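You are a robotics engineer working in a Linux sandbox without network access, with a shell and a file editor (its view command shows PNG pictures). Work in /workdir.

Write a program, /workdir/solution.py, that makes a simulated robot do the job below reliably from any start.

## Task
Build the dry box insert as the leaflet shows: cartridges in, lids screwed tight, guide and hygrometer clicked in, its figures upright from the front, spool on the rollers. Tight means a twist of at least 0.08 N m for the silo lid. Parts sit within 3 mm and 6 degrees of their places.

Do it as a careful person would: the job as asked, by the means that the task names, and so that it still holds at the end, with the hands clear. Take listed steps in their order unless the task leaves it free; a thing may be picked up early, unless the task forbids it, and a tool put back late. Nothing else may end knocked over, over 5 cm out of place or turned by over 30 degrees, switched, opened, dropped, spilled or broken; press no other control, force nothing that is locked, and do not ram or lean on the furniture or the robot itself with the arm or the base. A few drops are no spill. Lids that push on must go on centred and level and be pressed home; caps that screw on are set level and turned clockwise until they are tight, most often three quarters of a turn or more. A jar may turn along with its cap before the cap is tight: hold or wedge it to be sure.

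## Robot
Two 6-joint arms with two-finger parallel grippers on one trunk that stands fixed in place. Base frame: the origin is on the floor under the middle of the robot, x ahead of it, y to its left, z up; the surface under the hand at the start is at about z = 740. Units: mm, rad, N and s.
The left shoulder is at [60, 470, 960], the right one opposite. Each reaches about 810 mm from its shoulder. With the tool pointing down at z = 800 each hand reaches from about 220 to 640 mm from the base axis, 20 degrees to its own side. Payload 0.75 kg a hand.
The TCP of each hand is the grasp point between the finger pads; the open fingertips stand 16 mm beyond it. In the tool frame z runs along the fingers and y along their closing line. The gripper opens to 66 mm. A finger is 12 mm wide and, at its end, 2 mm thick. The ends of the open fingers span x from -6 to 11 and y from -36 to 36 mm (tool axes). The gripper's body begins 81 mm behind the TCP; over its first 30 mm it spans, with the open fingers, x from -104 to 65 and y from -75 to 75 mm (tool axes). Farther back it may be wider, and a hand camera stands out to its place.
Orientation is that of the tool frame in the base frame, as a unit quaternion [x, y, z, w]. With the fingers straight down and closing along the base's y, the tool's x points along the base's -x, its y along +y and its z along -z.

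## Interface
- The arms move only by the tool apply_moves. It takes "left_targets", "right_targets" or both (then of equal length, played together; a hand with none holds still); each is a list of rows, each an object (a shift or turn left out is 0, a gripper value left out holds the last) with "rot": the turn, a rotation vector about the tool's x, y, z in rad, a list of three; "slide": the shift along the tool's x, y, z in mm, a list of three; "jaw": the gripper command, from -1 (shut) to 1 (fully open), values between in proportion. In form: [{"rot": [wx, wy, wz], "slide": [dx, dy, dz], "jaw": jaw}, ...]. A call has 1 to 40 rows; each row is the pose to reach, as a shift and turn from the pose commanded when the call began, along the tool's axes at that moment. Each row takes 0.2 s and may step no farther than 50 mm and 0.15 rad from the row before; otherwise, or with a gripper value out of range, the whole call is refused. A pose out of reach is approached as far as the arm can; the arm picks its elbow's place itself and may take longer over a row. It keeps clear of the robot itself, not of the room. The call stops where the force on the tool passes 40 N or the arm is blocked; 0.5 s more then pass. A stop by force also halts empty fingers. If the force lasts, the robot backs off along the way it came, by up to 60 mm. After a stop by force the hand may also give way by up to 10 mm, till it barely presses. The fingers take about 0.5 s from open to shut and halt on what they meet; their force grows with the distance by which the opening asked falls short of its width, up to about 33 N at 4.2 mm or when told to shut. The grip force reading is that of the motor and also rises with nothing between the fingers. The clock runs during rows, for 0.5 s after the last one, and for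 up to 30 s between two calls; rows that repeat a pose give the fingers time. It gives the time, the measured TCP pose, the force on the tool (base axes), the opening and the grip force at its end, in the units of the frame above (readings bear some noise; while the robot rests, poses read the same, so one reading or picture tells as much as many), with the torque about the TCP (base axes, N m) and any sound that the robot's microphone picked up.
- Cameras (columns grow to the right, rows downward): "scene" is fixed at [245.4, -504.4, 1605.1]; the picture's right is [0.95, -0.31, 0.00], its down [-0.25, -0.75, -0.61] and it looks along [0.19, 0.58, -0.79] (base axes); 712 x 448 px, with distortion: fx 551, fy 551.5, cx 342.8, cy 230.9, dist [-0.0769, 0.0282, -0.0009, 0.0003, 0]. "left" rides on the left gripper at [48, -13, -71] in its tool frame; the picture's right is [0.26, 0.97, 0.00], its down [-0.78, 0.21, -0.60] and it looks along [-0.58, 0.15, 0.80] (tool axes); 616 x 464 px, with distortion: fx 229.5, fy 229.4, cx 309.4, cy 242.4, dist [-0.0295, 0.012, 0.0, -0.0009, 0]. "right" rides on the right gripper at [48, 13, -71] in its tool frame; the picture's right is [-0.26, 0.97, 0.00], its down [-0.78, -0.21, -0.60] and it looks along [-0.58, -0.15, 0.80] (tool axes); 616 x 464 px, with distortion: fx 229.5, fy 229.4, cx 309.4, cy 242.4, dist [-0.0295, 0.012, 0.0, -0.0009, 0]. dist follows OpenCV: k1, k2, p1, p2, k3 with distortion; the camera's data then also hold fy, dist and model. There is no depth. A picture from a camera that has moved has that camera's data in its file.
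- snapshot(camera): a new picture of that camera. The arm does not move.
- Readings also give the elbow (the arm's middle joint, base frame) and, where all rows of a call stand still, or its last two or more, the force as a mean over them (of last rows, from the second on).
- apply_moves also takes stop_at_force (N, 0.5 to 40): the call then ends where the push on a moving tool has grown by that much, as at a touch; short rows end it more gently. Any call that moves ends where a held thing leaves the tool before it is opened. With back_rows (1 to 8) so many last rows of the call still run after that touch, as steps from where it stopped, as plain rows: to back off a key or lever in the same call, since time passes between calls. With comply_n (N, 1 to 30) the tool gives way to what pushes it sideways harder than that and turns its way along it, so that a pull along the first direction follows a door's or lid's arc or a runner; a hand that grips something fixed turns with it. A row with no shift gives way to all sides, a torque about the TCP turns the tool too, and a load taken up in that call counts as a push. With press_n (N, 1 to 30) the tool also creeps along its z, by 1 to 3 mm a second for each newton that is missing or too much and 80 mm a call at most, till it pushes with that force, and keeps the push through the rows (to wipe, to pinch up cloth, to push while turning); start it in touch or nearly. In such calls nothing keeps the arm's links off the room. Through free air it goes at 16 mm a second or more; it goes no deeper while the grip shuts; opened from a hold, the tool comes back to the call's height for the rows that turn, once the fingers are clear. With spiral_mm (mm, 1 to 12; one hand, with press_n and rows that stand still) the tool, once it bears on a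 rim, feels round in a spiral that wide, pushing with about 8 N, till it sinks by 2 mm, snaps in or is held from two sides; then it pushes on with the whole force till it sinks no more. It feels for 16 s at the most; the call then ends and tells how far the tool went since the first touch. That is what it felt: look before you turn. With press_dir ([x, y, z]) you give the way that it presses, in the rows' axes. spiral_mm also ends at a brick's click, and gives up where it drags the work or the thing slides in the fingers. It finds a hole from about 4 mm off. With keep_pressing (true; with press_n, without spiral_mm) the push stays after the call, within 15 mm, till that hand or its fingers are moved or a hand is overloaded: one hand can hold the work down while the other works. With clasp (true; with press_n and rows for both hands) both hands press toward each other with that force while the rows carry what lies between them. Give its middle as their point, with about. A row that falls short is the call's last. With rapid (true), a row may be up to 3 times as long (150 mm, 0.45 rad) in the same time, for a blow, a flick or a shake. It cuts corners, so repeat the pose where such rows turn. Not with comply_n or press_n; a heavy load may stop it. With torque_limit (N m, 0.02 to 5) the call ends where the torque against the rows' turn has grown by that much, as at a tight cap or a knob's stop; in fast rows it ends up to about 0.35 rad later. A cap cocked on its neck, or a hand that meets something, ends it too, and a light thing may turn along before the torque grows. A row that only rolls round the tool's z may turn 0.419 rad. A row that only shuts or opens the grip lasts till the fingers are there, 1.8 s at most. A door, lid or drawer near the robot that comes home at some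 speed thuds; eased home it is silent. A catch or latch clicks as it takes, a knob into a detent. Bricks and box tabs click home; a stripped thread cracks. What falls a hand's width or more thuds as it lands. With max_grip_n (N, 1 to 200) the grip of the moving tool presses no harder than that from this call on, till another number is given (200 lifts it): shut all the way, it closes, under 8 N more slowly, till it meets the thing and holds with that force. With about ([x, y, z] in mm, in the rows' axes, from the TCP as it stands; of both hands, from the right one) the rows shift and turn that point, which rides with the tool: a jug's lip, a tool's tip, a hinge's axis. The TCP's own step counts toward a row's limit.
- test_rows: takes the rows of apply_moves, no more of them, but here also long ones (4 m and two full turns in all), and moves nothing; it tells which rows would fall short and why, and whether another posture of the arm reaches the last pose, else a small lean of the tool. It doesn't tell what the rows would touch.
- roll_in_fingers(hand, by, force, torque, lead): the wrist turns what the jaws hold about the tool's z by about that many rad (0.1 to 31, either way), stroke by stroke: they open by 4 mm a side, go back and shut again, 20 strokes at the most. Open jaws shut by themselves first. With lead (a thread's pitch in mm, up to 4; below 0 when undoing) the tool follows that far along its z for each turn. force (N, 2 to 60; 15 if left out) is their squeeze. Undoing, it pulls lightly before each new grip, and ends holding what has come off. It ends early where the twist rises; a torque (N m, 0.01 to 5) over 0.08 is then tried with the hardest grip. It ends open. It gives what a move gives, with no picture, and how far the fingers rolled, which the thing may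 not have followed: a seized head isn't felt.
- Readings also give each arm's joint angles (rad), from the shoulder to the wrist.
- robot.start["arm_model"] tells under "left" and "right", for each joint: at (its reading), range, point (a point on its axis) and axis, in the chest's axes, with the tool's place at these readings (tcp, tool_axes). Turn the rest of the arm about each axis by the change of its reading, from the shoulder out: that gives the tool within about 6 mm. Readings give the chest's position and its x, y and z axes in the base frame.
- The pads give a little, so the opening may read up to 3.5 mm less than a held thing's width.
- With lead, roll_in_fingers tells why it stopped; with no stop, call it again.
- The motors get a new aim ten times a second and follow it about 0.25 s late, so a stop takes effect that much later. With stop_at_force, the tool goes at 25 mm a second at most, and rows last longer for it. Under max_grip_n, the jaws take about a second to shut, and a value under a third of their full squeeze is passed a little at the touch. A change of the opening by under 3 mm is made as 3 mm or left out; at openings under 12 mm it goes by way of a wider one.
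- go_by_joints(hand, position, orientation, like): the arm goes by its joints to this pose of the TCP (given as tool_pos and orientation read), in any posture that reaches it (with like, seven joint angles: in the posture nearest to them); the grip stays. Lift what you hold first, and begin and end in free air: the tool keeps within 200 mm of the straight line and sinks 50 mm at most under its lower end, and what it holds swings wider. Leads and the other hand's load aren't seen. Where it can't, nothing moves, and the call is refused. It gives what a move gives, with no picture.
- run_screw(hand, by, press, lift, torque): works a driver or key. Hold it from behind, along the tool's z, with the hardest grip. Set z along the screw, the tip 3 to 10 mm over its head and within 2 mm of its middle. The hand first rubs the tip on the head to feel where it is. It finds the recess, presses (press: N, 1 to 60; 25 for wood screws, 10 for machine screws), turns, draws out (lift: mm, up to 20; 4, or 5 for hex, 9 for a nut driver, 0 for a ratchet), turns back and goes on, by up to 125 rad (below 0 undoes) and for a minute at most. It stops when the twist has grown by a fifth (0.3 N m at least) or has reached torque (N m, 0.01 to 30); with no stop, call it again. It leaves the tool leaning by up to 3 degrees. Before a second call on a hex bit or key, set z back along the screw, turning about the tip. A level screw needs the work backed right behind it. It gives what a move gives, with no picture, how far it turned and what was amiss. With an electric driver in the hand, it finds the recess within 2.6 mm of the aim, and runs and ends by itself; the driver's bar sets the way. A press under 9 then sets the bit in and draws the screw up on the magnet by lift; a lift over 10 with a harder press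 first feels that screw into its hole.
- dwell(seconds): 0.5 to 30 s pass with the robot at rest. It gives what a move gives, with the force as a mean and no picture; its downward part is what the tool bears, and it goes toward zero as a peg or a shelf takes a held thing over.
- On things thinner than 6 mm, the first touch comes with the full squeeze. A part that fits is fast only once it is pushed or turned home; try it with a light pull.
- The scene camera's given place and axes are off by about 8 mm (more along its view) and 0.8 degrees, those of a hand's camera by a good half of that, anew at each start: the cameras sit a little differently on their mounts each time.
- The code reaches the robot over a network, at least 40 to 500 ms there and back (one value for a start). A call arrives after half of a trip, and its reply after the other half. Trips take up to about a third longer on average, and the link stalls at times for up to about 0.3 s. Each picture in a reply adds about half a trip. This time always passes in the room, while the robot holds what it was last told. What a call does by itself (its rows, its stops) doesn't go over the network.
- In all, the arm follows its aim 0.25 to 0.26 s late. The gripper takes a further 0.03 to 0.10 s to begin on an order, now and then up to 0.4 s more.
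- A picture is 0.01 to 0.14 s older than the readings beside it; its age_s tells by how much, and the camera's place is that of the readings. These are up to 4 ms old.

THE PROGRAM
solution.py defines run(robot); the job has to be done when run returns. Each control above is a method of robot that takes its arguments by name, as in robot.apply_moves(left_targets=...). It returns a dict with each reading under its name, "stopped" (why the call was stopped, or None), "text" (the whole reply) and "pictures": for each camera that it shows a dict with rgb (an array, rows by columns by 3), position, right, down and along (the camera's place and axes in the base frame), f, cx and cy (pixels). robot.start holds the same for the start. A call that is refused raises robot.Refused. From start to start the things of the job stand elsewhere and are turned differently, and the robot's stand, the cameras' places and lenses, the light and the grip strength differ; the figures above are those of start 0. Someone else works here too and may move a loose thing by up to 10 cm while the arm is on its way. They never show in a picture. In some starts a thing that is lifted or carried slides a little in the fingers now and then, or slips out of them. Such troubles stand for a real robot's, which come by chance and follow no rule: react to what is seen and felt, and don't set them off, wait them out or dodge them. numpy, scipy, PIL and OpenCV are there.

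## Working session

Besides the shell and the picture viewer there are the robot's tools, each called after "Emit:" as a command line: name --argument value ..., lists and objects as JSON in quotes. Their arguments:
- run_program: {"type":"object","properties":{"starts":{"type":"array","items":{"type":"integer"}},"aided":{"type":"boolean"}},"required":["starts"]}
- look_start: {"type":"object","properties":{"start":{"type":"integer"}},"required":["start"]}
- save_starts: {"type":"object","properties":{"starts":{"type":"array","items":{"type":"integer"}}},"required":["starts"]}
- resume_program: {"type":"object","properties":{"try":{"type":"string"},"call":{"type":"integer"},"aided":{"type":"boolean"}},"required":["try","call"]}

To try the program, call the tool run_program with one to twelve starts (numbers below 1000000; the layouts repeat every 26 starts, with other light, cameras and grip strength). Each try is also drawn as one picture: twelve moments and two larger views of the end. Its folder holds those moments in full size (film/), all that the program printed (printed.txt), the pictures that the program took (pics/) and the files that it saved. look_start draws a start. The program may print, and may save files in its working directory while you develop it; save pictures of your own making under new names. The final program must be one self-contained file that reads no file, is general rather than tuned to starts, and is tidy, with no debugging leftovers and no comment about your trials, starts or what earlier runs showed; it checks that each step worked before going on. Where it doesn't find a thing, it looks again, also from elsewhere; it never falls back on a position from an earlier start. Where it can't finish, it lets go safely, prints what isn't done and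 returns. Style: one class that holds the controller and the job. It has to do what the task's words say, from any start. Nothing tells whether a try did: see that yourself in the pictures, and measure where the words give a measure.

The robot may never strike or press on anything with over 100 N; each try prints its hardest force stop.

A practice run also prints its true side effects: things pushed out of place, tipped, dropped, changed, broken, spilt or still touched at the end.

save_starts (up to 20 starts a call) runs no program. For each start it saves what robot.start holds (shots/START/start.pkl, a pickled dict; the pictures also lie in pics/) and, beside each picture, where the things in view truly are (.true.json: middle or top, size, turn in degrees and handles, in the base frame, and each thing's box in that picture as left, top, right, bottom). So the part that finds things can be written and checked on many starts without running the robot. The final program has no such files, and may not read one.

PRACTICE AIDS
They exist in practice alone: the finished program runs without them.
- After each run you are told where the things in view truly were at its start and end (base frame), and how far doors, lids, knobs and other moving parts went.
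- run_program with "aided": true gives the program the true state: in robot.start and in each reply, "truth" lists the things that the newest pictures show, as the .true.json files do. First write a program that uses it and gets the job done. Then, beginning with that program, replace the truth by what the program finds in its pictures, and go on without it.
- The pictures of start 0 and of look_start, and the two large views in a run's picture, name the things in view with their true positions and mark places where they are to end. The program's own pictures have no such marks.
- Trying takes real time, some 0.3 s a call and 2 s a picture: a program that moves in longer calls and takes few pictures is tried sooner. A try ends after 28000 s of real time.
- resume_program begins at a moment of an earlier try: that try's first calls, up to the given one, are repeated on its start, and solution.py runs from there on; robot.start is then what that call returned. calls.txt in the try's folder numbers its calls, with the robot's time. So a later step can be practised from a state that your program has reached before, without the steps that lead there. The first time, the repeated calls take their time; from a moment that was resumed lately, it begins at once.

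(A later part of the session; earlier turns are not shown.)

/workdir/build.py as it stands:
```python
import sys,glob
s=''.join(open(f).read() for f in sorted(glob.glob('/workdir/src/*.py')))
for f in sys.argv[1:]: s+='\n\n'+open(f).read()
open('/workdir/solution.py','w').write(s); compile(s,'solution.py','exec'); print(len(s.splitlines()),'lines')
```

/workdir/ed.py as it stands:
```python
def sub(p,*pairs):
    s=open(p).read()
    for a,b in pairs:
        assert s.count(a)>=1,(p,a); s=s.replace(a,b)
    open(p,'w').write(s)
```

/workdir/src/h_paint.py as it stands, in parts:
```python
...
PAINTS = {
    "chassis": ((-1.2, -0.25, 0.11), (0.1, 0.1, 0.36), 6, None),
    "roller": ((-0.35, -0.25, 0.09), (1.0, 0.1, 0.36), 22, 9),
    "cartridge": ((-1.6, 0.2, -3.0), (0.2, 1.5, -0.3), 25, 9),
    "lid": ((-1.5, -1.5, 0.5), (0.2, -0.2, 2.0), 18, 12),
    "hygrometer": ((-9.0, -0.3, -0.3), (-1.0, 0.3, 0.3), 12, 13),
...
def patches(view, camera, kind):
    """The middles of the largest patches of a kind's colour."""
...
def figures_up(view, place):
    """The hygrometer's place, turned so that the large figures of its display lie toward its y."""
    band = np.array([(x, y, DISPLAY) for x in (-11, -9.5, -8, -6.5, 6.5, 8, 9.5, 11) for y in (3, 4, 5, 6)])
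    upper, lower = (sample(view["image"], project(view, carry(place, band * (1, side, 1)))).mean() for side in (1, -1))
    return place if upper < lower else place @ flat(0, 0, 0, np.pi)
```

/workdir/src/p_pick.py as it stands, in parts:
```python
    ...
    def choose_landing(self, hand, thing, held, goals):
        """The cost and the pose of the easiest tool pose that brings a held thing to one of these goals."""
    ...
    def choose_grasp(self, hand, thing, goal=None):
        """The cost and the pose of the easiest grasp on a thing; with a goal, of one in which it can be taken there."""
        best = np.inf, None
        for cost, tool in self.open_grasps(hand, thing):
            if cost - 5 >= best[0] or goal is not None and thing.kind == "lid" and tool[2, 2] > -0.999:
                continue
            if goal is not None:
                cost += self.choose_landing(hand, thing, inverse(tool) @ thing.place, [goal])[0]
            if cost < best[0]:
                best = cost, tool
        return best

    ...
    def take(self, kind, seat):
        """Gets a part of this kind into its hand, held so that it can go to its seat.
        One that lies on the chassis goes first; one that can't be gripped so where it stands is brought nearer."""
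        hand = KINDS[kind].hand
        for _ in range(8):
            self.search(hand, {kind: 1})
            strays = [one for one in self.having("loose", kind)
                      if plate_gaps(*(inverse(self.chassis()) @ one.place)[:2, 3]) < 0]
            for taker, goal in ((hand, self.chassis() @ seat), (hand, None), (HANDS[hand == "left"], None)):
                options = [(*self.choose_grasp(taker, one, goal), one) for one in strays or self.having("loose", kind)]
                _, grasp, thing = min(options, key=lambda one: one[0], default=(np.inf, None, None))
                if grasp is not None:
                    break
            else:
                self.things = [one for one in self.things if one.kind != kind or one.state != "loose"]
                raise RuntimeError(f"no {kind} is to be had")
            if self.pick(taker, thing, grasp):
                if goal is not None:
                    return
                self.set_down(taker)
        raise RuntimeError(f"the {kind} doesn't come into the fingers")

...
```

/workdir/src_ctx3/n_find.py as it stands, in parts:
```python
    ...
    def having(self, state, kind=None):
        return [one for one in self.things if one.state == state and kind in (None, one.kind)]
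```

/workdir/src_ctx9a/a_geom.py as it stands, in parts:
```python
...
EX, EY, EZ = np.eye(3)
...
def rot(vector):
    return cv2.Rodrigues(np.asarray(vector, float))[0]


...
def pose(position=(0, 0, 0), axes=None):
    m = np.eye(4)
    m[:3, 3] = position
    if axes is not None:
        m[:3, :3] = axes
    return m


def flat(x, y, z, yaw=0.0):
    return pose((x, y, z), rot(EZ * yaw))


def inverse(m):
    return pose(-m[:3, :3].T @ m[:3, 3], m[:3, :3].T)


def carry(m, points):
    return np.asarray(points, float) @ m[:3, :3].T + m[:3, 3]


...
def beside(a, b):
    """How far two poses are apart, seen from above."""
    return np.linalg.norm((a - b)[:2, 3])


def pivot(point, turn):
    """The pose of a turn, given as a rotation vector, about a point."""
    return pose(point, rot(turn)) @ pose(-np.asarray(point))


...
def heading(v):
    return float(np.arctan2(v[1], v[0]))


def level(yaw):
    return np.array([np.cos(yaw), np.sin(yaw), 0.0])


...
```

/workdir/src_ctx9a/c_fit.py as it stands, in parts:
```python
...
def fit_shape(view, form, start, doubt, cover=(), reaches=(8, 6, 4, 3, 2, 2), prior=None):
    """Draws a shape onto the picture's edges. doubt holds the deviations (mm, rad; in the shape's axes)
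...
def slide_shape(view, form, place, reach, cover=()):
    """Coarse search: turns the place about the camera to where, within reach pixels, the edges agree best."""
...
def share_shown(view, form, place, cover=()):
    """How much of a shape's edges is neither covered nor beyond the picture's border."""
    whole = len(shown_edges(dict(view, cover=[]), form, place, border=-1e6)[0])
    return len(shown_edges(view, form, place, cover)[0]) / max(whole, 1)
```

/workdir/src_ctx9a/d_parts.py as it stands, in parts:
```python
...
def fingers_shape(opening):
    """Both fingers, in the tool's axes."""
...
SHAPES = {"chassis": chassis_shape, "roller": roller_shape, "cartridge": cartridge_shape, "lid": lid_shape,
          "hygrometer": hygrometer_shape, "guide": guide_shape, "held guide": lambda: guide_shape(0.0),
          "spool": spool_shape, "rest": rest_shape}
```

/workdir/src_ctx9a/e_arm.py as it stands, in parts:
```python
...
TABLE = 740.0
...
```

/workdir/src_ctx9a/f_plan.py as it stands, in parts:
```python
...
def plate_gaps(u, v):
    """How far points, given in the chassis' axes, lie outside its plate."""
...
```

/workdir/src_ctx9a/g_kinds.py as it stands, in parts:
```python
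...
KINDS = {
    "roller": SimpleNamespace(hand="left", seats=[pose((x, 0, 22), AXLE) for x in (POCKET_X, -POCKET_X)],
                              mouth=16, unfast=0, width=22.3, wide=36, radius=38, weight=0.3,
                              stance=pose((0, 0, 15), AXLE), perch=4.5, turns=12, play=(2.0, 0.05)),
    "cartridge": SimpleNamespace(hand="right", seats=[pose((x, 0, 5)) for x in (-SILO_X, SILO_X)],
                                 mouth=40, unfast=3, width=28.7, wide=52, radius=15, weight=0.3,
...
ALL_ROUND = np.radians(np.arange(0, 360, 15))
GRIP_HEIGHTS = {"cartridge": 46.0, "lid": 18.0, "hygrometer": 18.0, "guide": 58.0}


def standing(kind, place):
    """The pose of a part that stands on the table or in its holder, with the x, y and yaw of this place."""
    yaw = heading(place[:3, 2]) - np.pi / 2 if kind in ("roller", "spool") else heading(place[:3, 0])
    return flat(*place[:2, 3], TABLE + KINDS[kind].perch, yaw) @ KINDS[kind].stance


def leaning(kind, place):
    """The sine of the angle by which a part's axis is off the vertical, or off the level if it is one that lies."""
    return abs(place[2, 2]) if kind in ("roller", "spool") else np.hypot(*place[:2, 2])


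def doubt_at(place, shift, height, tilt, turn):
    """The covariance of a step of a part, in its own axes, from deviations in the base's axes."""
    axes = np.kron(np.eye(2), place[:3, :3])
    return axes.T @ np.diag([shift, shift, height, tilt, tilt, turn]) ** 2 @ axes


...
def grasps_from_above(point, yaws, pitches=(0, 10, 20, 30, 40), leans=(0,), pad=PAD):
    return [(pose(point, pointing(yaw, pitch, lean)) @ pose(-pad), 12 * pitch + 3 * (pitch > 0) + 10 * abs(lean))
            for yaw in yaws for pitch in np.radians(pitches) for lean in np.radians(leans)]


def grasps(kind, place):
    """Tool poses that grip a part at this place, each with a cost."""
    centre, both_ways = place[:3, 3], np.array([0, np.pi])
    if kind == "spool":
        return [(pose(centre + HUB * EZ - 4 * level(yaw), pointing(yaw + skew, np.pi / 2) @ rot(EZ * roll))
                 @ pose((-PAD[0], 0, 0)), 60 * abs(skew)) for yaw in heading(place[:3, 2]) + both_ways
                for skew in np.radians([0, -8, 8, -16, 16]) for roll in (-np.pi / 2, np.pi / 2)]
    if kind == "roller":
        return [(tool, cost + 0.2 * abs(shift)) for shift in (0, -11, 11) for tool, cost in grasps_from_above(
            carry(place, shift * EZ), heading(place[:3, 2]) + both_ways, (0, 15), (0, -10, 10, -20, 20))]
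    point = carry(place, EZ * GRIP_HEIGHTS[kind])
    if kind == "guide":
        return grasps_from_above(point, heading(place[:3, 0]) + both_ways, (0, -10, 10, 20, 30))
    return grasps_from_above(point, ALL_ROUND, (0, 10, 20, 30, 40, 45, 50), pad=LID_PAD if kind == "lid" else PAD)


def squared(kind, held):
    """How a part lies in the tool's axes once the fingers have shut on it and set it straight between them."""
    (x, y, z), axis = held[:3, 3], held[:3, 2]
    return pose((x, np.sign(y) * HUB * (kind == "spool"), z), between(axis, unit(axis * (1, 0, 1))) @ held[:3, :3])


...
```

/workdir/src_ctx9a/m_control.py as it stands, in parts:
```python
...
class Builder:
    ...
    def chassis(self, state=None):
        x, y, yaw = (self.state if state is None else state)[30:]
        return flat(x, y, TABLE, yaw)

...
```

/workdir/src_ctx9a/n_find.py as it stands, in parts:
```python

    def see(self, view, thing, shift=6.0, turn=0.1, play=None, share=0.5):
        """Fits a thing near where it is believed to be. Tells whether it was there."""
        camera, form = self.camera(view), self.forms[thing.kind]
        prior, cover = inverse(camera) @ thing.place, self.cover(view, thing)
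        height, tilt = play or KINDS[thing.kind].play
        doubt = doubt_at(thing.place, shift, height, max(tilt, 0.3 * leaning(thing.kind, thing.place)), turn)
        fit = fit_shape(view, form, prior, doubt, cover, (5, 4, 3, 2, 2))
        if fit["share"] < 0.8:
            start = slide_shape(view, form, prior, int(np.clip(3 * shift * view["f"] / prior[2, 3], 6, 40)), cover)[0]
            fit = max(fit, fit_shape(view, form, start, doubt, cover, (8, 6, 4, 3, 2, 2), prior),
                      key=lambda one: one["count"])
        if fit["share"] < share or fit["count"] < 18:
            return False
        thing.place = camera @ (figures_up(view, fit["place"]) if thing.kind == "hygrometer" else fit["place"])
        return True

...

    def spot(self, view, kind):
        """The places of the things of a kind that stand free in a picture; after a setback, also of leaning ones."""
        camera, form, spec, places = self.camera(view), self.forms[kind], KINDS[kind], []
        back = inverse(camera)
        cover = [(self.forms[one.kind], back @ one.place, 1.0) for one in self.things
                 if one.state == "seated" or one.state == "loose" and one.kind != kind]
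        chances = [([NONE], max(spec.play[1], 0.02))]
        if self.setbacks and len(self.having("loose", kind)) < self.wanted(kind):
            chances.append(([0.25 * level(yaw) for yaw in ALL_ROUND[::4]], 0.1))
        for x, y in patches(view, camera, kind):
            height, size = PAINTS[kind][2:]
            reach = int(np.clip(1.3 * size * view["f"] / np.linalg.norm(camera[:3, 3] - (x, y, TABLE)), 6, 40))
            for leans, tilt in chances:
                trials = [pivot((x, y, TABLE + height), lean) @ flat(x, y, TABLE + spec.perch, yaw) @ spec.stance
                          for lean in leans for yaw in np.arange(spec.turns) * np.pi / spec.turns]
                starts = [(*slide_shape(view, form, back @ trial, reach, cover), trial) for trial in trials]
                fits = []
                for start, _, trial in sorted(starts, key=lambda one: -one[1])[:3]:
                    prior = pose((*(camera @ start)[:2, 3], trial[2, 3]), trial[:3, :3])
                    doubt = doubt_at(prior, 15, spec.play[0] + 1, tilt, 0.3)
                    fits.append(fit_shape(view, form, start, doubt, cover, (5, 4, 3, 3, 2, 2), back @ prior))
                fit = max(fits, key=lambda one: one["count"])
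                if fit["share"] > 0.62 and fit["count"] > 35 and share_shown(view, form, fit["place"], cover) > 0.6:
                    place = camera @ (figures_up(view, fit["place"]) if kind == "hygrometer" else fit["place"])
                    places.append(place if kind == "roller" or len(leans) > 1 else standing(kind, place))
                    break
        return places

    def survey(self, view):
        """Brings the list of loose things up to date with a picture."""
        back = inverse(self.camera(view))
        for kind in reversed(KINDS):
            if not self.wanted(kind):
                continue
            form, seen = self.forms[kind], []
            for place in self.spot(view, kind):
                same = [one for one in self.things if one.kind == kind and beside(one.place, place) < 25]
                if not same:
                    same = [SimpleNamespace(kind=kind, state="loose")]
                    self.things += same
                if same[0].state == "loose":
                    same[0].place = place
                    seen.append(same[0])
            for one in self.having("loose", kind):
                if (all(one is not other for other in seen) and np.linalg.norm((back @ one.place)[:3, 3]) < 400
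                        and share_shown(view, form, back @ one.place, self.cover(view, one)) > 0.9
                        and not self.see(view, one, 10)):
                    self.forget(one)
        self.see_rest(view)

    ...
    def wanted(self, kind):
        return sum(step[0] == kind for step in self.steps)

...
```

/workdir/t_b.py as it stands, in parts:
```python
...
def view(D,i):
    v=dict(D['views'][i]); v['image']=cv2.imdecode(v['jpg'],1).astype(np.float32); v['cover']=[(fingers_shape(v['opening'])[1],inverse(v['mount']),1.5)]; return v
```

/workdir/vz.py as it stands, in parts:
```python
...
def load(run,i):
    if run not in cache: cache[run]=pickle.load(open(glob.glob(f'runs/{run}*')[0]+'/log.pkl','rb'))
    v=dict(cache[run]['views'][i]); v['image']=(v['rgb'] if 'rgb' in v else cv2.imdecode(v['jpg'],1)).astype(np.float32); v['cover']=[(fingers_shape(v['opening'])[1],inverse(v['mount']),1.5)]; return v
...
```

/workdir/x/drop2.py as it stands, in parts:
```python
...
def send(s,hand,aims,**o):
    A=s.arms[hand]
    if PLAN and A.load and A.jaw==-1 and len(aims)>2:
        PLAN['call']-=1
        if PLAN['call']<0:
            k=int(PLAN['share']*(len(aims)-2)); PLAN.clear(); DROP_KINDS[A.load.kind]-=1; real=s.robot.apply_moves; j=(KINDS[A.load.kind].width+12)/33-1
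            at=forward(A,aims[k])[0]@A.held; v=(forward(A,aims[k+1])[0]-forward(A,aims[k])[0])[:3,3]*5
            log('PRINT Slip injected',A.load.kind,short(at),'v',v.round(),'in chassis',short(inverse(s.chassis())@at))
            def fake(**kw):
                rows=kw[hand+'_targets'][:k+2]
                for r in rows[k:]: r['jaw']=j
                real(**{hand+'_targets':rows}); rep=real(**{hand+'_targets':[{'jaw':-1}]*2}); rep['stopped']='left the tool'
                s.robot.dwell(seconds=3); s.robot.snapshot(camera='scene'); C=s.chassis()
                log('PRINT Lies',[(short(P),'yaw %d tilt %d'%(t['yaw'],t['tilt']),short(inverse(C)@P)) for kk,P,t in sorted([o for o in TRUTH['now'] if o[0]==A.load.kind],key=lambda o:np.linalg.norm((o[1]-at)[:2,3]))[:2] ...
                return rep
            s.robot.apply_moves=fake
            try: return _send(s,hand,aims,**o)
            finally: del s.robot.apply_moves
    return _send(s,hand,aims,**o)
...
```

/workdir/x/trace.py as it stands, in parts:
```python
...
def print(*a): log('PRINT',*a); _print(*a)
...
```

View /workdir/v/a.png

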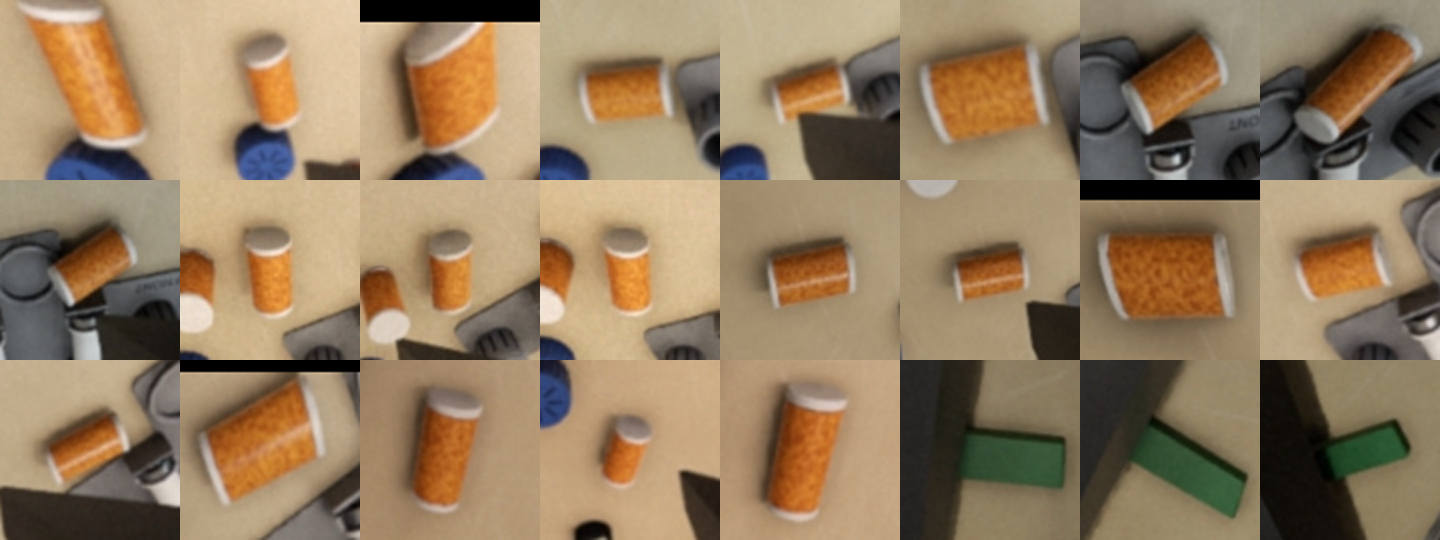

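```bash
cd /workdir && grep -n "leaning(" src/*.py && python3 - <<'E'
from ed import sub
sub('src/g_kinds.py',('''GRIP_HEIGHTS = {"cartridge": 46.0, "lid": 18.0, "hygrometer": 18.0, "guide": 58.0}
''','''GRIP_HEIGHTS = {"cartridge": 46.0, "lid": 18.0, "hygrometer": 18.0, "guide": 58.0}
# How the tall parts lie on the table once they have toppled.
TOPPLED = {"cartridge": pose((-27, 0, 14.7), rot(EY * np.pi / 2)), "guide": pose((-41, 0, 7), rot(EY * np.pi / 2))}
'''),
('''def leaning(kind, place):
    """The sine of the angle by which a part's axis is off the vertical, or off the level if it is one that lies."""
    return abs(place[2, 2]) if kind in ("roller", "spool") else np.hypot(*place[:2, 2])
''','''def leaning(place):
    """The sine of the angle by which a part's axis is off the vertical or the level, whichever is nearer."""
    return min(abs(place[2, 2]), np.hypot(*place[:2, 2]))


def twins(kind, place):
    """The places that look the same as this one: a cartridge is alike at both ends."""
    return [place, place @ pose((0, 0, 54), rot(np.pi * EX))] if kind == "cartridge" else [place]
'''),
('''    point = carry(place, EZ * GRIP_HEIGHTS[kind])
''','''    if kind in TOPPLED and abs(place[2, 2]) < 0.7:
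        # Gripped aslant from its top end, it comes upright as the hand tips the other way.
        return [grasp for one in twins(kind, place) for grasp in grasps_from_above(
            carry(one, EZ * GRIP_HEIGHTS[kind]) + 4 * EZ * (kind == "guide"), [heading(one[:3, 2])], (-20, -30, -40))]
    point = carry(place, EZ * GRIP_HEIGHTS[kind])
'''),
('''    (x, y, z), axis = held[:3, 3], held[:3, 2]
''','''    held = min(twins(kind, held), key=lambda one: one[2, 2])
    (x, y, z), axis = held[:3, 3], held[:3, 2]
'''))
sub('src/p_pick.py',('''                cost += self.choose_landing(hand, thing, inverse(tool) @ thing.place, [goal])[0]
''','''                cost += self.choose_landing(hand, thing, squared(thing.kind, inverse(tool) @ thing.place), [goal])[0]
'''),
('''            strays = [one for one in self.having("loose", kind)
                      if plate_gaps(*(inverse(self.chassis()) @ one.place)[:2, 3]) < 0]
''','''            strays = [one for one in self.having("loose", kind) if self.on_chassis(one.place)]
'''))
sub('src/n_find.py',('''        height, tilt = play or KINDS[thing.kind].play
        doubt = doubt_at(thing.place, shift, height, max(tilt, 0.3 * leaning(thing.kind, thing.place)), turn)
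''','''        height, tilt = play or ((6, 0.05) if self.on_chassis(thing.place) else KINDS[thing.kind].play)
        doubt = doubt_at(thing.place, shift, height, max(tilt, 0.3 * leaning(thing.place)), turn)
'''),
('''
    def see(self, view,''','''
    def on_chassis(self, place):
        return plate_gaps(*(inverse(self.chassis()) @ place)[:2, 3]) < 5

    def see(self, view,'''))
s=open('src/n_find.py').read()
a=s.index('    def spot('); b=s.index('    def survey(')
s=s[:a]+'''    def chances(self, kind):
        """The ways in which a free part may stand, the likeliest first: each as the poses to try, the height at
        which its colour shows, and how far its height and tilt may differ. One that is missed may have fallen."""
        spec, height = KINDS[kind], PAINTS[kind][2]
        upright = [flat(0, 0, spec.perch, yaw) @ spec.stance for yaw in np.arange(spec.turns) * np.pi / spec.turns]
        chances = [(upright, height, spec.play[0] + 1, max(spec.play[1], 0.02))]
        if self.setbacks and len(self.having("loose", kind)) < self.wanted(kind):
            if kind in TOPPLED:
                chances.append(([flat(0, 0, 0, yaw) @ TOPPLED[kind] for yaw in ALL_ROUND], TOPPLED[kind][2, 3], 4, 0.1))
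            chances.append(([pivot(height * EZ, 0.25 * level(yaw)) @ one for yaw in ALL_ROUND[::4] for one in upright],
                            height, 6, 0.1))
        return chances

    def spot(self, view, kind):
        """The places of the things of a kind that stand free in a picture."""
        camera, form, places = self.camera(view), self.forms[kind], []
        back, eye = inverse(camera), camera[:3, 3]
        cover = [(self.forms[one.kind], back @ one.place, 1.0) for one in self.things
                 if one.state == "seated" or one.state == "loose" and one.kind != kind]
        for x, y in patches(view, camera, kind):
            ray = np.array([x, y, TABLE + PAINTS[kind][2]]) - eye
            reach = int(np.clip(1.3 * PAINTS[kind][3] * view["f"] / np.linalg.norm(eye - (x, y, TABLE)), 6, 40))
            for fallen, (stances, height, rise, tilt) in enumerate(self.chances(kind)):
                foot = pose(eye + ray * (TABLE + height - eye[2]) / ray[2] - height * EZ)
                starts = [(*slide_shape(view, form, back @ foot @ one, reach + 6 * fallen, cover), foot @ one)
                          for one in stances]
                fits = []
                for start, _, trial in sorted(starts, key=lambda one: -one[1])[:3]:
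                    prior = pose((*(camera @ start)[:2, 3], trial[2, 3]), trial[:3, :3])
                    doubt = doubt_at(prior, 15, rise, tilt, 0.3)
                    fits.append(fit_shape(view, form, start, doubt, cover, (5, 4, 3, 3, 2, 2), back @ prior))
                fit = max(fits, key=lambda one: one["count"])
                if fit["share"] > 0.62 and fit["count"] > 35 and share_shown(view, form, fit["place"], cover) > 0.6:
                    place = camera @ (figures_up(view, fit["place"]) if kind == "hygrometer" else fit["place"])
                    places.append(place if kind == "roller" or fallen else standing(kind, place))
                    break
        return places

'''+s[b:]
s=s.replace('''                same = [one for one in self.things if one.kind == kind and beside(one.place, place) < 25]
''','''                same = [one for one in self.things for twin in twins(kind, place)
                        if one.kind == kind and beside(one.place, twin) < 25]
''')
open('src/n_find.py','w').write(s)
E
cat > t_lie2.py <<'E'
import pickle,numpy as np,cv2,sys,time
from types import SimpleNamespace
import glob
exec(''.join(open(f).read() for f in sorted(glob.glob('src/*.py'))))
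np.set_printoptions(precision=1,suppress=True)
b=Builder.__new__(Builder); b.forms={k:m() for k,m in SHAPES.items()}; b.setbacks=1; b.steps=[(k,None) for k in KINDS for _ in range(2)]
res={}
for run,v,t,px in pickle.load(open('v/lie.pkl','rb')):
    v=dict(v); v['image']=cv2.imdecode(v['jpg'],1).astype(np.float32); v['cover']=[(fingers_shape(v['opening'])[1],inverse(v['mount']),1.5)]
    kind='guide' if 'guide' in t['name'] else 'cartridge'
    b.camera=lambda view:view['cam']; b.things=[SimpleNamespace(kind=k,place=P,state=s) for k,P,s in v['things'] if k!=kind or s=='seated']
    t0=time.time(); P=b.spot(v,kind); c=np.array(t['centre']); h=27 if kind=='cartridge' else 41
    near=[p for p in P if np.linalg.norm(carry(p,h*EZ)-c)<30]
    ghosts=[p for p in P if min(np.linalg.norm(carry(p,h*EZ)-np.array(u['centre'])) for u in v['truth'])>30]
    res.setdefault(run,[]).append(('%.0f/%.0f/%.0f'%(np.linalg.norm(carry(near[0],h*EZ)-c),np.degrees(np.arccos(near[0][2,2])),np.degrees(heading(near[0][:3,2]))%180) if near else '-')+'G'*len(ghosts))
for r,l in res.items(): print(r,' '.join(l))
print(time.time()-t0)
E
python3 t_lie2.py
```

```text
src/g_kinds.py:42:def leaning(kind, place):
src/n_find.py:7:        doubt = doubt_at(thing.place, shift, height, max(tilt, 0.3 * leaning(thing.kind, thing.place)), turn)
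runs/035_start141 8/90/36 6/90/35 5/90/36 6/91/36 6/89/35 6/88/37 5/90/37 - 4/95/35 9/92/35 8/91/36 - 6/89/36 4/90/36
runs/035_start143 3/89/126 3/89/123 3/91/126 2/92/128 5/90/127 3/88/124 6/91/127 4/91/127 2/89/127 - - 4/91/127 3/90/127 2/91/128
runs/035_start144 5/79/160 6/76/157 4/79/160 4/74/157 4/76/157 - 6/78/156 14/99/151 9/97/153 6/75/157 7/94/162 4/75/157 5/76/158 -
runs/035_start148 5/91/33 6/91/33 3/90/33 - 4/90/31 3/90/35 2/89/33 3/91/33 2/91/33 2/91/33 2/91/33 - 6/91/33 3/92/33
runs/035_start149 3/90/118 2/86/121 3/90/119 7/93/121 4/91/118 7/91/118 7/91/120 5/92/119 3/90/118 - 3/90/119 5/91/120 3/90/120 -
runs/035_start150 5/91/142 7/88/139 5/89/142 5/91/141 - 5/90/142 4/91/142 5/89/141 12/95/144 - - - 6/88/139 5/88/141
runs/035_start152 5/91/5 8/90/4 4/91/5 5/91/5 7/91/4 7/90/5 9/93/3 4/89/4 6/91/5 5/90/5 6/90/4 - 5/89/5 5/92/5
runs/032_start113 3/91/19 3/90/19 11/93/19 3/91/18 2/91/19 21/93/21 3/91/20 21/94/21 2/90/19
0.21451902389526367
```

```bash
cd /workdir && sed -i "s/^DROP_KINDS=.*/DROP_KINDS={'cartridge':2,'lid':1,'hygrometer':1,'guide':1}/" x/drop2.py && python3 build.py && python3 t_lint.py; python3 build.py x/trace.py x/drop2.py
```

```text
1874 lines
unused def run
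unused def __init__
2007 lines
```

Emit:
run_program --starts '[141,142,143,144,148,149]' --aided true

```text
start 141: the program ran to its end; ended at 681 s after 337 calls; force stops 0; side effects: none; picture: runs/036_start141/film.png
truly, at the start (base frame, mm): insert chassis middle [536.0, 27.0, 762.0], turned -167.0 degrees; spool roller middle [420.0, 265.0, 760.0], turned 13.0 degrees; spool roller middle [432.0, 211.0, 760.0], turned 13.0 degrees; desiccant cartridge middle [477.0, -111.0, 767.0], turned -58.0 degrees; desiccant cartridge middle [372.0, -140.0, 767.0], turned -81.0 degrees; sample spool middle [616.0, 279.0, 815.0], turned -101.0 degrees; silo lid middle [472.0, -202.0, 754.0], turned -95.0 degrees; silo lid middle [528.0, -298.0, 754.0], turned -59.0 degrees; hygrometer middle [698.0, -214.0, 750.0], turned 47.0 degrees; filament guide middle [409.0, 316.0, 785.0], turned -77.0 degrees; roller rest middle [421.0, 259.0, 750.0], turned -77.0 degrees; spool chock middle [616.0, 279.0, 752.0], turned -101.0 degrees
truly, at the end (base frame, mm): insert chassis middle [308.0, -19.0, 762.0], turned -59.0 degrees; spool roller middle [320.0, 13.0, 762.0], turned -149.0 degrees; spool roller middle [362.0, -55.0, 762.0], turned -149.0 degrees; sample spool middle [616.0, 279.0, 815.0], turned -101.0 degrees; silo lid middle [393.0, -106.0, 790.0], turned 98.0 degrees; silo lid middle [289.0, 63.0, 790.0], turned 65.0 degrees; hygrometer middle [283.0, -57.0, 755.0], turned -60.0 degrees; filament guide middle [319.0, 134.0, 750.0], turned -109.0 degrees; roller rest middle [420.0, 262.0, 750.0], turned -77.0 degrees
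Setback: the cartridge has slipped out of the fingers.
Setback: the cartridge has slipped out of the fingers.
Setback: the lid has slipped out of the fingers.
Setback: the hygrometer has slipped out of the fingers.
Setback: the guide has slipped out of the fingers.
Setback: no guide is to be had.
Setback: no guide is to be had.
Setback: no guide is to be had.
Setback: no guide is to be had.
Setback: no guide is to be had.
Not done: guide, spool.

start 142: the program ran to its end; ended at 896 s after 418 calls; force stops 0; side effects: none; picture: runs/036_start142/film.png
truly, at the start (base frame, mm): insert chassis middle [536.0, -56.0, 762.0], turned 176.0 degrees; spool roller middle [400.0, 168.0, 760.0], turned 24.0 degrees; spool roller middle [422.0, 117.0, 760.0], turned 24.0 degrees; desiccant cartridge middle [565.0, -177.0, 767.0], turned -63.0 degrees; desiccant cartridge middle [443.0, -298.0, 767.0], turned 63.0 degrees; sample spool middle [612.0, 237.0, 815.0], turned -53.0 degrees; silo lid middle [539.0, -264.0, 754.0], turned 78.0 degrees; silo lid middle [625.0, -383.0, 754.0], turned -116.0 degrees; hygrometer middle [635.0, -196.0, 750.0], turned -91.0 degrees; filament guide middle [378.0, 215.0, 785.0], turned -66.0 degrees; roller rest middle [402.0, 162.0, 750.0], turned -66.0 degrees
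truly, at the end (base frame, mm): 
Setback: the cartridge has slipped out of the fingers.
Setback: the cartridge can't be brought over its seat.
Setback: the cartridge has slipped out of the fingers.
Setback: the lid has slipped out of the fingers.
Setback: the lid doesn't go into its seat.
Setback: the lid doesn't go into its seat.
Setback: the lid doesn't go into its seat.
Setback: the lid doesn't go into its seat.
Setback: the lid doesn't go into its seat.
Not done: lid, lid, hygrometer, guide, spool.

start 143: the program ran to its end; ended at 508 s after 279 calls; force stops 0; side effects: none; picture: runs/036_start143/film.png
truly, at the start (base frame, mm): insert chassis middle [417.0, 109.0, 762.0], turned -166.0 degrees; spool roller middle [460.0, 346.0, 760.0], turned -36.0 degrees; spool roller middle [428.0, 301.0, 760.0], turned -36.0 degrees; desiccant cartridge middle [464.0, -23.0, 767.0], turned 1.0 degrees; desiccant cartridge middle [466.0, -223.0, 767.0], turned -89.0 degrees; sample spool middle [601.0, 322.0, 815.0], turned -91.0 degrees; silo lid middle [634.0, -144.0, 754.0], turned -93.0 degrees; silo lid middle [530.0, -199.0, 754.0], turned -49.0 degrees; hygrometer middle [560.0, -87.0, 750.0], turned -64.0 degrees; filament guide middle [490.0, 388.0, 785.0], turned -126.0 degrees; roller rest middle [456.0, 341.0, 750.0], turned -126.0 degrees; spool chock middle [601.0, 322.0, 752.0], turned -91.0 degrees
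truly, at the end (base frame, mm): insert chassis middle [324.0, -28.0, 762.0], turned -47.0 degrees; spool roller middle [330.0, 6.0, 762.0], turned -137.0 degrees; spool roller middle [384.0, -53.0, 762.0], turned -137.0 degrees; desiccant cartridge middle [372.0, -29.0, 773.0], turned -120.0 degrees; sample spool middle [601.0, 322.0, 815.0], turned -91.0 degrees; silo lid middle [634.0, -144.0, 754.0], turned -93.0 degrees; silo lid middle [530.0, -199.0, 754.0], turned -49.0 degrees; hygrometer middle [560.0, -87.0, 750.0], turned -64.0 degrees; filament guide middle [492.0, 392.0, 785.0], turned -125.0 degrees; roller rest middle [458.0, 344.0, 750.0], turned -126.0 degrees; spool chock middle [601.0, 322.0, 752.0], turned -91.0 degrees
Setback: the cartridge has slipped out of the fingers.
Setback: no cartridge is to be had.
Setback: no cartridge is to be had.
Setback: no cartridge is to be had.
Setback: no cartridge is to be had.
Setback: no cartridge is to be had.
Setback: no cartridge is to be had.
Setback: no cartridge is to be had.
Not done: cartridge, lid, lid, hygrometer, guide, spool.

start 144: the program ran to its end; ended at 1407 s after 643 calls; force stops 0; side effects: db cartridge0 on the floor; picture: runs/036_start144/film.png
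truly, at the start (base frame, mm): insert chassis middle [527.0, 32.0, 762.0], turned 71.0 degrees; spool roller middle [433.0, 326.0, 760.0], turned 21.0 degrees; spool roller middle [453.0, 275.0, 760.0], turned 21.0 degrees; desiccant cartridge middle [382.0, -164.0, 767.0], turned -64.0 degrees; desiccant cartridge middle [442.0, -268.0, 767.0], turned -166.0 degrees; sample spool middle [692.0, 284.0, 815.0], turned -100.0 degrees; silo lid middle [577.0, -197.0, 754.0], turned -92.0 degrees; silo lid middle [536.0, -306.0, 754.0], turned 88.0 degrees; hygrometer middle [698.0, -253.0, 750.0], turned -93.0 degrees; filament guide middle [414.0, 375.0, 785.0], turned -69.0 degrees; roller rest middle [435.0, 321.0, 750.0], turned -69.0 degrees
truly, at the end (base frame, mm): insert chassis middle [341.0, -24.0, 762.0], turned -39.0 degrees; spool roller middle [342.0, 11.0, 762.0], turned -129.0 degrees; spool roller middle [404.0, -40.0, 762.0], turned -130.0 degrees; desiccant cartridge middle [296.0, 48.0, 772.0], turned 148.0 degrees; sample spool middle [692.0, 284.0, 815.0], turned -100.0 degrees; silo lid middle [577.0, -197.0, 754.0], turned -92.0 degrees; silo lid middle [536.0, -306.0, 754.0], turned 88.0 degrees; hygrometer middle [698.0, -253.0, 750.0], turned -93.0 degrees; filament guide middle [413.0, 377.0, 785.0], turned -69.0 degrees; roller rest middle [434.0, 323.0, 750.0], turned -69.0 degrees
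Setback: the cartridge has slipped out of the fingers.
Setback: the cartridge isn't in its seat.
Setback: no cartridge is to be had.
Setback: no cartridge is to be had.
Setback: no cartridge is to be had.
Setback: no cartridge is to be had.
Setback: no cartridge is to be had.
Setback: no cartridge is to be had.
Not done: cartridge, lid, lid, hygrometer, guide, spool.

start 148: the program ran to its end; ended at 785 s after 412 calls; force stops 0; side effects: none; picture: runs/036_start148/film.png
truly, at the start (base frame, mm): insert chassis middle [519.0, 17.0, 762.0], turned -33.0 degrees; spool roller middle [422.0, 260.0, 760.0], turned -7.0 degrees; spool roller middle [416.0, 206.0, 760.0], turned -7.0 degrees; desiccant cartridge middle [443.0, -200.0, 767.0], turned -54.0 degrees; desiccant cartridge middle [408.0, -269.0, 767.0], turned -96.0 degrees; sample spool middle [597.0, 342.0, 815.0], turned -121.0 degrees; silo lid middle [542.0, -164.0, 754.0], turned -108.0 degrees; silo lid middle [511.0, -321.0, 754.0], turned -86.0 degrees; hygrometer middle [704.0, -242.0, 750.0], turned -25.0 degrees; filament guide middle [428.0, 312.0, 785.0], turned -97.0 degrees; roller rest middle [422.0, 254.0, 750.0], turned -97.0 degrees
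truly, at the end (base frame, mm): insert chassis middle [353.0, -27.0, 762.0], turned -31.0 degrees; spool roller middle [348.0, 8.0, 762.0], turned -121.0 degrees; spool roller middle [417.0, -34.0, 762.0], turned -121.0 degrees; sample spool middle [597.0, 342.0, 815.0], turned -121.0 degrees; silo lid middle [467.0, -64.0, 790.0], turned 163.0 degrees; silo lid middle [298.0, 38.0, 790.0], turned 54.0 degrees; hygrometer middle [348.0, -72.0, 755.0], turned -31.0 degrees; filament guide middle [324.0, 203.0, 750.0], turned -69.0 degrees; roller rest middle [421.0, 258.0, 750.0], turned -96.0 degrees; spool chock middle [597.0, 342.0, 752.0], turned -121.0 degrees
Setback: the cartridge has slipped out of the fingers.
Setback: the cartridge has slipped out of the fingers.
Setback: the lid has slipped out of the fingers.
Setback: the hygrometer has slipped out of the fingers.
Setback: the hygrometer isn't in its seat.
Setback: the guide has slipped out of the fingers.
Setback: no guide is to be had.
Setback: no guide is to be had.
Setback: no guide is to be had.
Setback: no guide is to be had.
Setback: no guide is to be had.
Not done: guide, spool.

start 149: the program ran to its end; ended at 835 s after 447 calls; force stops 1, the hardest at 40 N; side effects: none; picture: runs/036_start149/film.png
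truly, at the start (base frame, mm): insert chassis middle [537.0, -69.0, 762.0], turned -19.0 degrees; spool roller middle [503.0, 162.0, 760.0], turned -31.0 degrees; spool roller middle [475.0, 115.0, 760.0], turned -31.0 degrees; desiccant cartridge middle [466.0, -247.0, 767.0], turned -110.0 degrees; desiccant cartridge middle [363.0, -281.0, 767.0], turned -14.0 degrees; sample spool middle [676.0, 208.0, 815.0], turned -89.0 degrees; silo lid middle [554.0, -266.0, 754.0], turned -66.0 degrees; silo lid middle [561.0, -407.0, 754.0], turned 82.0 degrees; hygrometer middle [669.0, -232.0, 750.0], turned -163.0 degrees; filament guide middle [531.0, 207.0, 785.0], turned -121.0 degrees; roller rest middle [500.0, 157.0, 750.0], turned -121.0 degrees
truly, at the end (base frame, mm): insert chassis middle [347.0, -29.0, 762.0], turned -39.0 degrees; spool roller middle [348.0, 6.0, 762.0], turned -130.0 degrees; spool roller middle [410.0, -45.0, 762.0], turned -130.0 degrees; sample spool middle [676.0, 208.0, 815.0], turned -89.0 degrees; silo lid middle [455.0, -83.0, 790.0], turned -160.0 degrees; silo lid middle [302.0, 43.0, 790.0], turned -129.0 degrees; hygrometer middle [336.0, -72.0, 755.0], turned -42.0 degrees; filament guide middle [308.0, 161.0, 750.0], turned -30.0 degrees
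Setback: the cartridge has slipped out of the fingers.
Setback: the cartridge has slipped out of the fingers.
Setback: the lid has slipped out of the fingers.
Setback: the hygrometer has slipped out of the fingers.
Setback: the guide has slipped out of the fingers.
Setback: no guide is to be had.
Setback: no guide is to be had.
Setback: no guide is to be had.
Setback: no guide is to be had.
Setback: no guide is to be had.
Not done: guide, spool.
```

```bash
cd /workdir
grep -h "Slip injected\|PRINT Lies" runs/036*/trace.txt | sed 's/PRINT //' | paste - - | sed 's/  */ /g; s/Slip injected//; s/), (.*//' | cut -c1-175; echo; grep -n -B6 -A3 "force" runs/036_start149/trace.txt | grep -v see_chassis | cut -c1-170 | head -24; echo; awk '/Slip injected lid/{c++} c>=1' runs/036_start142/trace.txt | grep -v see_chassis | head -28 | cut -c1-150;  echo; awk '/Slip injected/{c++} c>=1' runs/036_start144/trace.txt | grep -v see_chassis | head -22 | cut -c1-150
```

```text
  cartridge [292. 87. 821.] v [ -1. 0. -21.] in chassis [-109. 14. 81.]	 Lies [('[293. 71. 745.]', 'yaw -176 tilt 0', '[-96. 4. 5.]'
  cartridge [424. -64. 803.] v [ 0. 0. -31.] in chassis [92. 12. 63.]	 Lies [('[425. -76. 745.]', 'yaw 15 tilt 0', '[102. 5. 5.]'
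  lid [399. -79. 840.] v [-87. 129. 1.] in chassis [ 87. -16. 100.]	 Lies [('[ 423. -132. 739.]', 'yaw -122 tilt 7', '[142. -33. -1.]'
  hygrometer [278. -49. 781.] v [ 5. -4. -46.] in chassis [ -9. -62. 41.]	 Lies [('[283. -56. 746.]', 'yaw -60 tilt 0', '[ 0. -62. 6.]')]
  guide [306. 154. 792.] v [ -68. -103. 10.] in chassis [-167. 65. 52.]	 Lies [('[319. 134. 738.]', 'yaw -109 tilt 84', '[-144. 66. -2.]')]
  cartridge [ 392. -183. 794.] v [-61. 129. 21.] in chassis [ 100. -121. 54.]	 Lies [('[ 374. -186. 740.]', 'yaw 49 tilt 90', '[ 87. -134. 0.]'
  cartridge [ 555. -166. 797.] v [-30. 22. 11.] in chassis [225. -16. 57.]	 Lies [('[ 556. -169. 740.]', 'yaw -56 tilt 0', '[228. -17. 0.]'
  lid [365. -57. 839.] v [-82. 95. 0.] in chassis [ 7. -35. 99.]	 Lies [('[ 313. -121. 736.]', 'yaw -167 tilt 159', '[ -1. -117. -4.]'
  cartridge [321. -1. 825.] v [-58. 85. 1.] in chassis [-45. -7. 85.]	 Lies [('[372. -30. 740.]', 'yaw -123 tilt 51', '[11. 10. 0.]'
  cartridge [293. 48. 829.] v [-11. 25. 7.] in chassis [-102. 4. 89.]	 Lies [('[ 442. -268. 740.]', 'yaw -166 tilt 0', '[ 213. -148. 0.]'
  cartridge [ 448. -179. 791.] v [-39. 64. 15.] in chassis [ 144. -104. 51.]	 Lies [('[ 436. -158. 734.]', 'yaw 18 tilt 90', '[122. -94. -6.]'
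  cartridge [ 434. -128. 959.] v [ -2. -2. 103.] in chassis [103. -70. 219.]	 Lies [('[ 439. -155. 734.]', 'yaw 20 tilt 90', '[122. -90. -6.]'
  lid [ 435. -173. 800.] v [-79. 134. 24.] in chassis [ 125. -112. 60.]	 Lies [('[ 440. -206. 740.]', 'yaw -97 tilt 0', '[ 147. -137. 0.]'
  hygrometer [342. -60. 801.] v [ -0. 0. -34.] in chassis [-11. -61. 61.]	 Lies [('[351. -75. 744.]', 'yaw -31 tilt 17', '[ 4. -69. 4.]')]
  guide [341. 187. 787.] v [ -72. -108. 10.] in chassis [-142. 147. 47.]	 Lies [('[324. 203. 740.]', 'yaw -69 tilt 90', '[-165. 152. 0.]')]
  cartridge [ 394. -113. 799.] v [-75. 131. 24.] in chassis [ 64. -67. 59.]	 Lies [('[ 413. -187. 734.]', 'yaw -174 tilt 90', '[ 125. -112. -6.]'
  cartridge [464. -79. 821.] v [ 2. 4. -59.] in chassis [99. 4. 81.]	 Lies [('[460. -82. 745.]', 'yaw 87 tilt 0', '[97. -1. 5.]'
  lid [ 563. -265. 813.] v [-3. -1. 72.] in chassis [292. -80. 73.]	 Lies [('[ 558. -271. 740.]', 'yaw -67 tilt 0', '[292. -87. 0.]'
  hygrometer [339. -70. 805.] v [ 1. -0. -26.] in chassis [ -2. -65. 65.]	 Lies [('[336. -73. 746.]', 'yaw -42 tilt 0', '[ -2. -69. 6.]')]
  guide [332. 100. 806.] v [-71. -30. 0.] in chassis [-115. 62. 66.]	 Lies [('[306. 163. 740.]', 'yaw -27 tilt 90', '[-175. 94. 0.]')]

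298- survey v104 -> None 1.00/73 spool@[680. 208. 815.] guide@[293. 114. 745.]
299- PICK left guide@[293. 114. 745.] [321. 173. 749.]  #392 t740
300-  see v105 guide@[293. 114. 745.] -> True 0.52/32 
301-  see v106 guide@[290. 121. 745.] -> True 0.58/29 
302-  FAR left [5.1 3.2 6.2] at [320. 183. 749.]
303-  see v107 guide@[292. 125. 745.] 2.00 0.03 -> True 0.52/29 
304:  SAID stopped in row 1 (left hand): the force on the tool passed its limit at 40 N (the readings are from after the stop); the commanded pose is now the measured one
305- pick  -> False  open 40.0 pitch 40
306- PICK left guide@[291. 125. 745.] [320. 184. 749.]  #402 t758
307-  see v108 guide@[291. 125. 745.] -> False 0.38/36  TRUTH [308.0, 161.0, 750.0] tilt 90

  PRINT Slip injected lid [365. -57. 839.] v [-82.  95.   0.] in chassis [  7. -35.  99.]
  PRINT Lies [('[ 313. -121.  736.]', 'yaw -167 tilt 159', '[  -1. -117.   -4.]'), ('[ 625. -383.  740.]', 'yaw -116 tilt 0', '[ 404. -160.    0.]')]
PRINT Setback: the lid has slipped out of the fingers.
RECOVER   #220 t412
 FAR right [2.4 4.1 9.9] at [346. -27. 900.]
 LOSE right lid@[345. -26. 833.]  #224 t420
  survey v71 -> None 1.00/143 spool@[619. 245. 815.] guide@[382. 227. 743.] hygrometer@[ 647. -188.  740.] lid@[ 637. -375.  740.]
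  survey v72 -> None 0.24/58 spool@[619. 245. 815.] guide@[382. 227. 743.] hygrometer@[ 647. -188.  740.] lid@[ 637. -375.  740.]
  survey v73 -> None 1.00/108 spool@[619. 245. 815.] guide@[382. 227. 743.] hygrometer@[ 648. -187.  740.] lid@[ 637. -375.  740.]
  survey v74 -> None 1.00/143 spool@[619. 245. 815.] guide@[382. 227. 743.] hygrometer@[ 648. -188.  740.] lid@[ 638. -376.  740.]
  survey v75 -> None 0.92/59 spool@[619. 245. 815.] guide@[382. 227. 743.] hygrometer@[ 648. -188.  740.] lid@[ 638. -376.  740.]
  survey v76 -> None 0.85/95 spool@[619. 245. 815.] guide@[382. 227. 743.] hygrometer@[ 648. -188.  740.] lid@[ 638. -376.  740.] lid@[ 329. -110.  74
 lose  -> False  
BUILD lid [-99.   0.  36.]  #237 t442
 PICK right lid@[ 329. -110.  747.] [ 325. -115.  771.]  #237 t442
  see v77 lid@[ 329. -110.  747.] -> True 1.00/72 [   5. -103.   10.]
  see v78 lid@[ 325. -112.  750.] -> True 0.99/71 [   4. -103.    9.]
  see v79 lid@[ 325. -112.  749.] 2.00 0.03 -> True 0.75/54 [   3. -103.    9.]
 pick  -> True  open 44.4 pitch 0
 HOVER right [-99.   0.  36.]  #246 t454
  see_load v80 -> True 0.71/42 [-6.3  0.  25.5] tilt 25.7
  see_load v81 -> True 0.75/44 [-6.5 -0.  25.4] tilt 26.1
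 FAR right [3.  0.7 8.5] at [301.  28. 817.]
 lower right [-99.   0.  36.] 15 -> False  [ 3.   0.9 23.5] F[ 1. -1. 10.]
 SAID the right tool went since the first touch: [-2.7, -0.9, -0.1]
 press right 8 -> None  [-99.   1.  60.] F[ 0. -0. 10.]
 lower right [-99.   0.  36.] 42 -> True  [-0.5 -1.1 38.3] F[ 0. -0. -5.]
 HOVER right [-99.   0.  36.]  #253 t481

  PRINT Slip injected cartridge [293.  48. 829.] v [-11.  25.   7.] in chassis [-102.    4.   89.]
  SAID heard: thud, thud
  PRINT Lies [('[ 442. -268.  740.]', 'yaw -166 tilt 0', '[ 213. -148.    0.]'), ('[ 834. -120.   -6.]', 'yaw 77 tilt 90', '[ 425.  214. -746.]')]
PRINT Setback: the cartridge has slipped out of the fingers.
RECOVER   #104 t212
 FAR right [1.4 2.9 8.1] at [297.  41. 900.]
BUILD cartridge [-99.   0.   5.]  #108 t221
 SITS right cartridge@[293.  42. 819.] [-99.   0.   5.] 3  #108 t221
  see v36 cartridge@[293.  43. 746.] 3 0.10 (3 0.04) -> False 0.40/19 [-99.   0.   6.] TRUTH [442.0, -268.0, 767.0] tilt 0
  see v37 cartridge@[293.  43. 746.] 3 0.10 (3 0.04) -> False 0.38/18 [-99.   0.   6.] TRUTH [442.0, -268.0, 767.0] tilt 0
  see v38 cartridge@[293.  43. 746.] 3 0.10 (3 0.04) -> False 0.43/20 [-99.   0.   6.] TRUTH [442.0, -268.0, 767.0] tilt 0
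  see v39 cartridge@[293.  43. 746.] 3 0.10 (3 0.04) -> False 0.46/21 [-99.   0.   6.] TRUTH [442.0, -268.0, 767.0] tilt 0
  see v40 cartridge@[293.  43. 746.] 3 0.10 (3 0.04) -> False 0.46/21 [-99.  -0.   6.] TRUTH [442.0, -268.0, 767.0] tilt 0
 sits  -> False  
 TAKE_BACK right [-99.   0.   5.]  #118 t238
  PICK right cartridge@[293.  42. 819.] [295.  45. 873.]  #118 t238
   see v41 cartridge@[293.  42. 819.] -> False 0.32/20 [-98.  -1.  79.] TRUTH [442.0, -268.0, 767.0] tilt 0
   LOSE right cartridge@[293.  42. 819.]  #121 t245
    survey v42 -> None 0.99/89 guide@[413. 374. 744.] spool@[691. 279. 815.] lid@[ 533. -311.  740.] lid@[ 574. -201.  740.] cartridge@[ 439. -272.  7
    survey v43 -> None 0.94/120 guide@[413. 374. 744.] spool@[691. 279. 815.] lid@[ 532. -311.  740.] lid@[ 574. -201.  740.] cartridge@[ 438. -272.  
    survey v44 -> None 1.00/143 guide@[413. 374. 744.] spool@[691. 279. 815.] lid@[ 532. -311.  740.] lid@[ 573. -202.  740.] cartridge@[ 438. -272.  
    survey v45 -> None 1.00/142 guide@[413. 374. 744.] spool@[691. 279. 815.] lid@[ 533. -310.  740.] lid@[ 574. -201.  740.] cartridge@[ 438. -272.  
```

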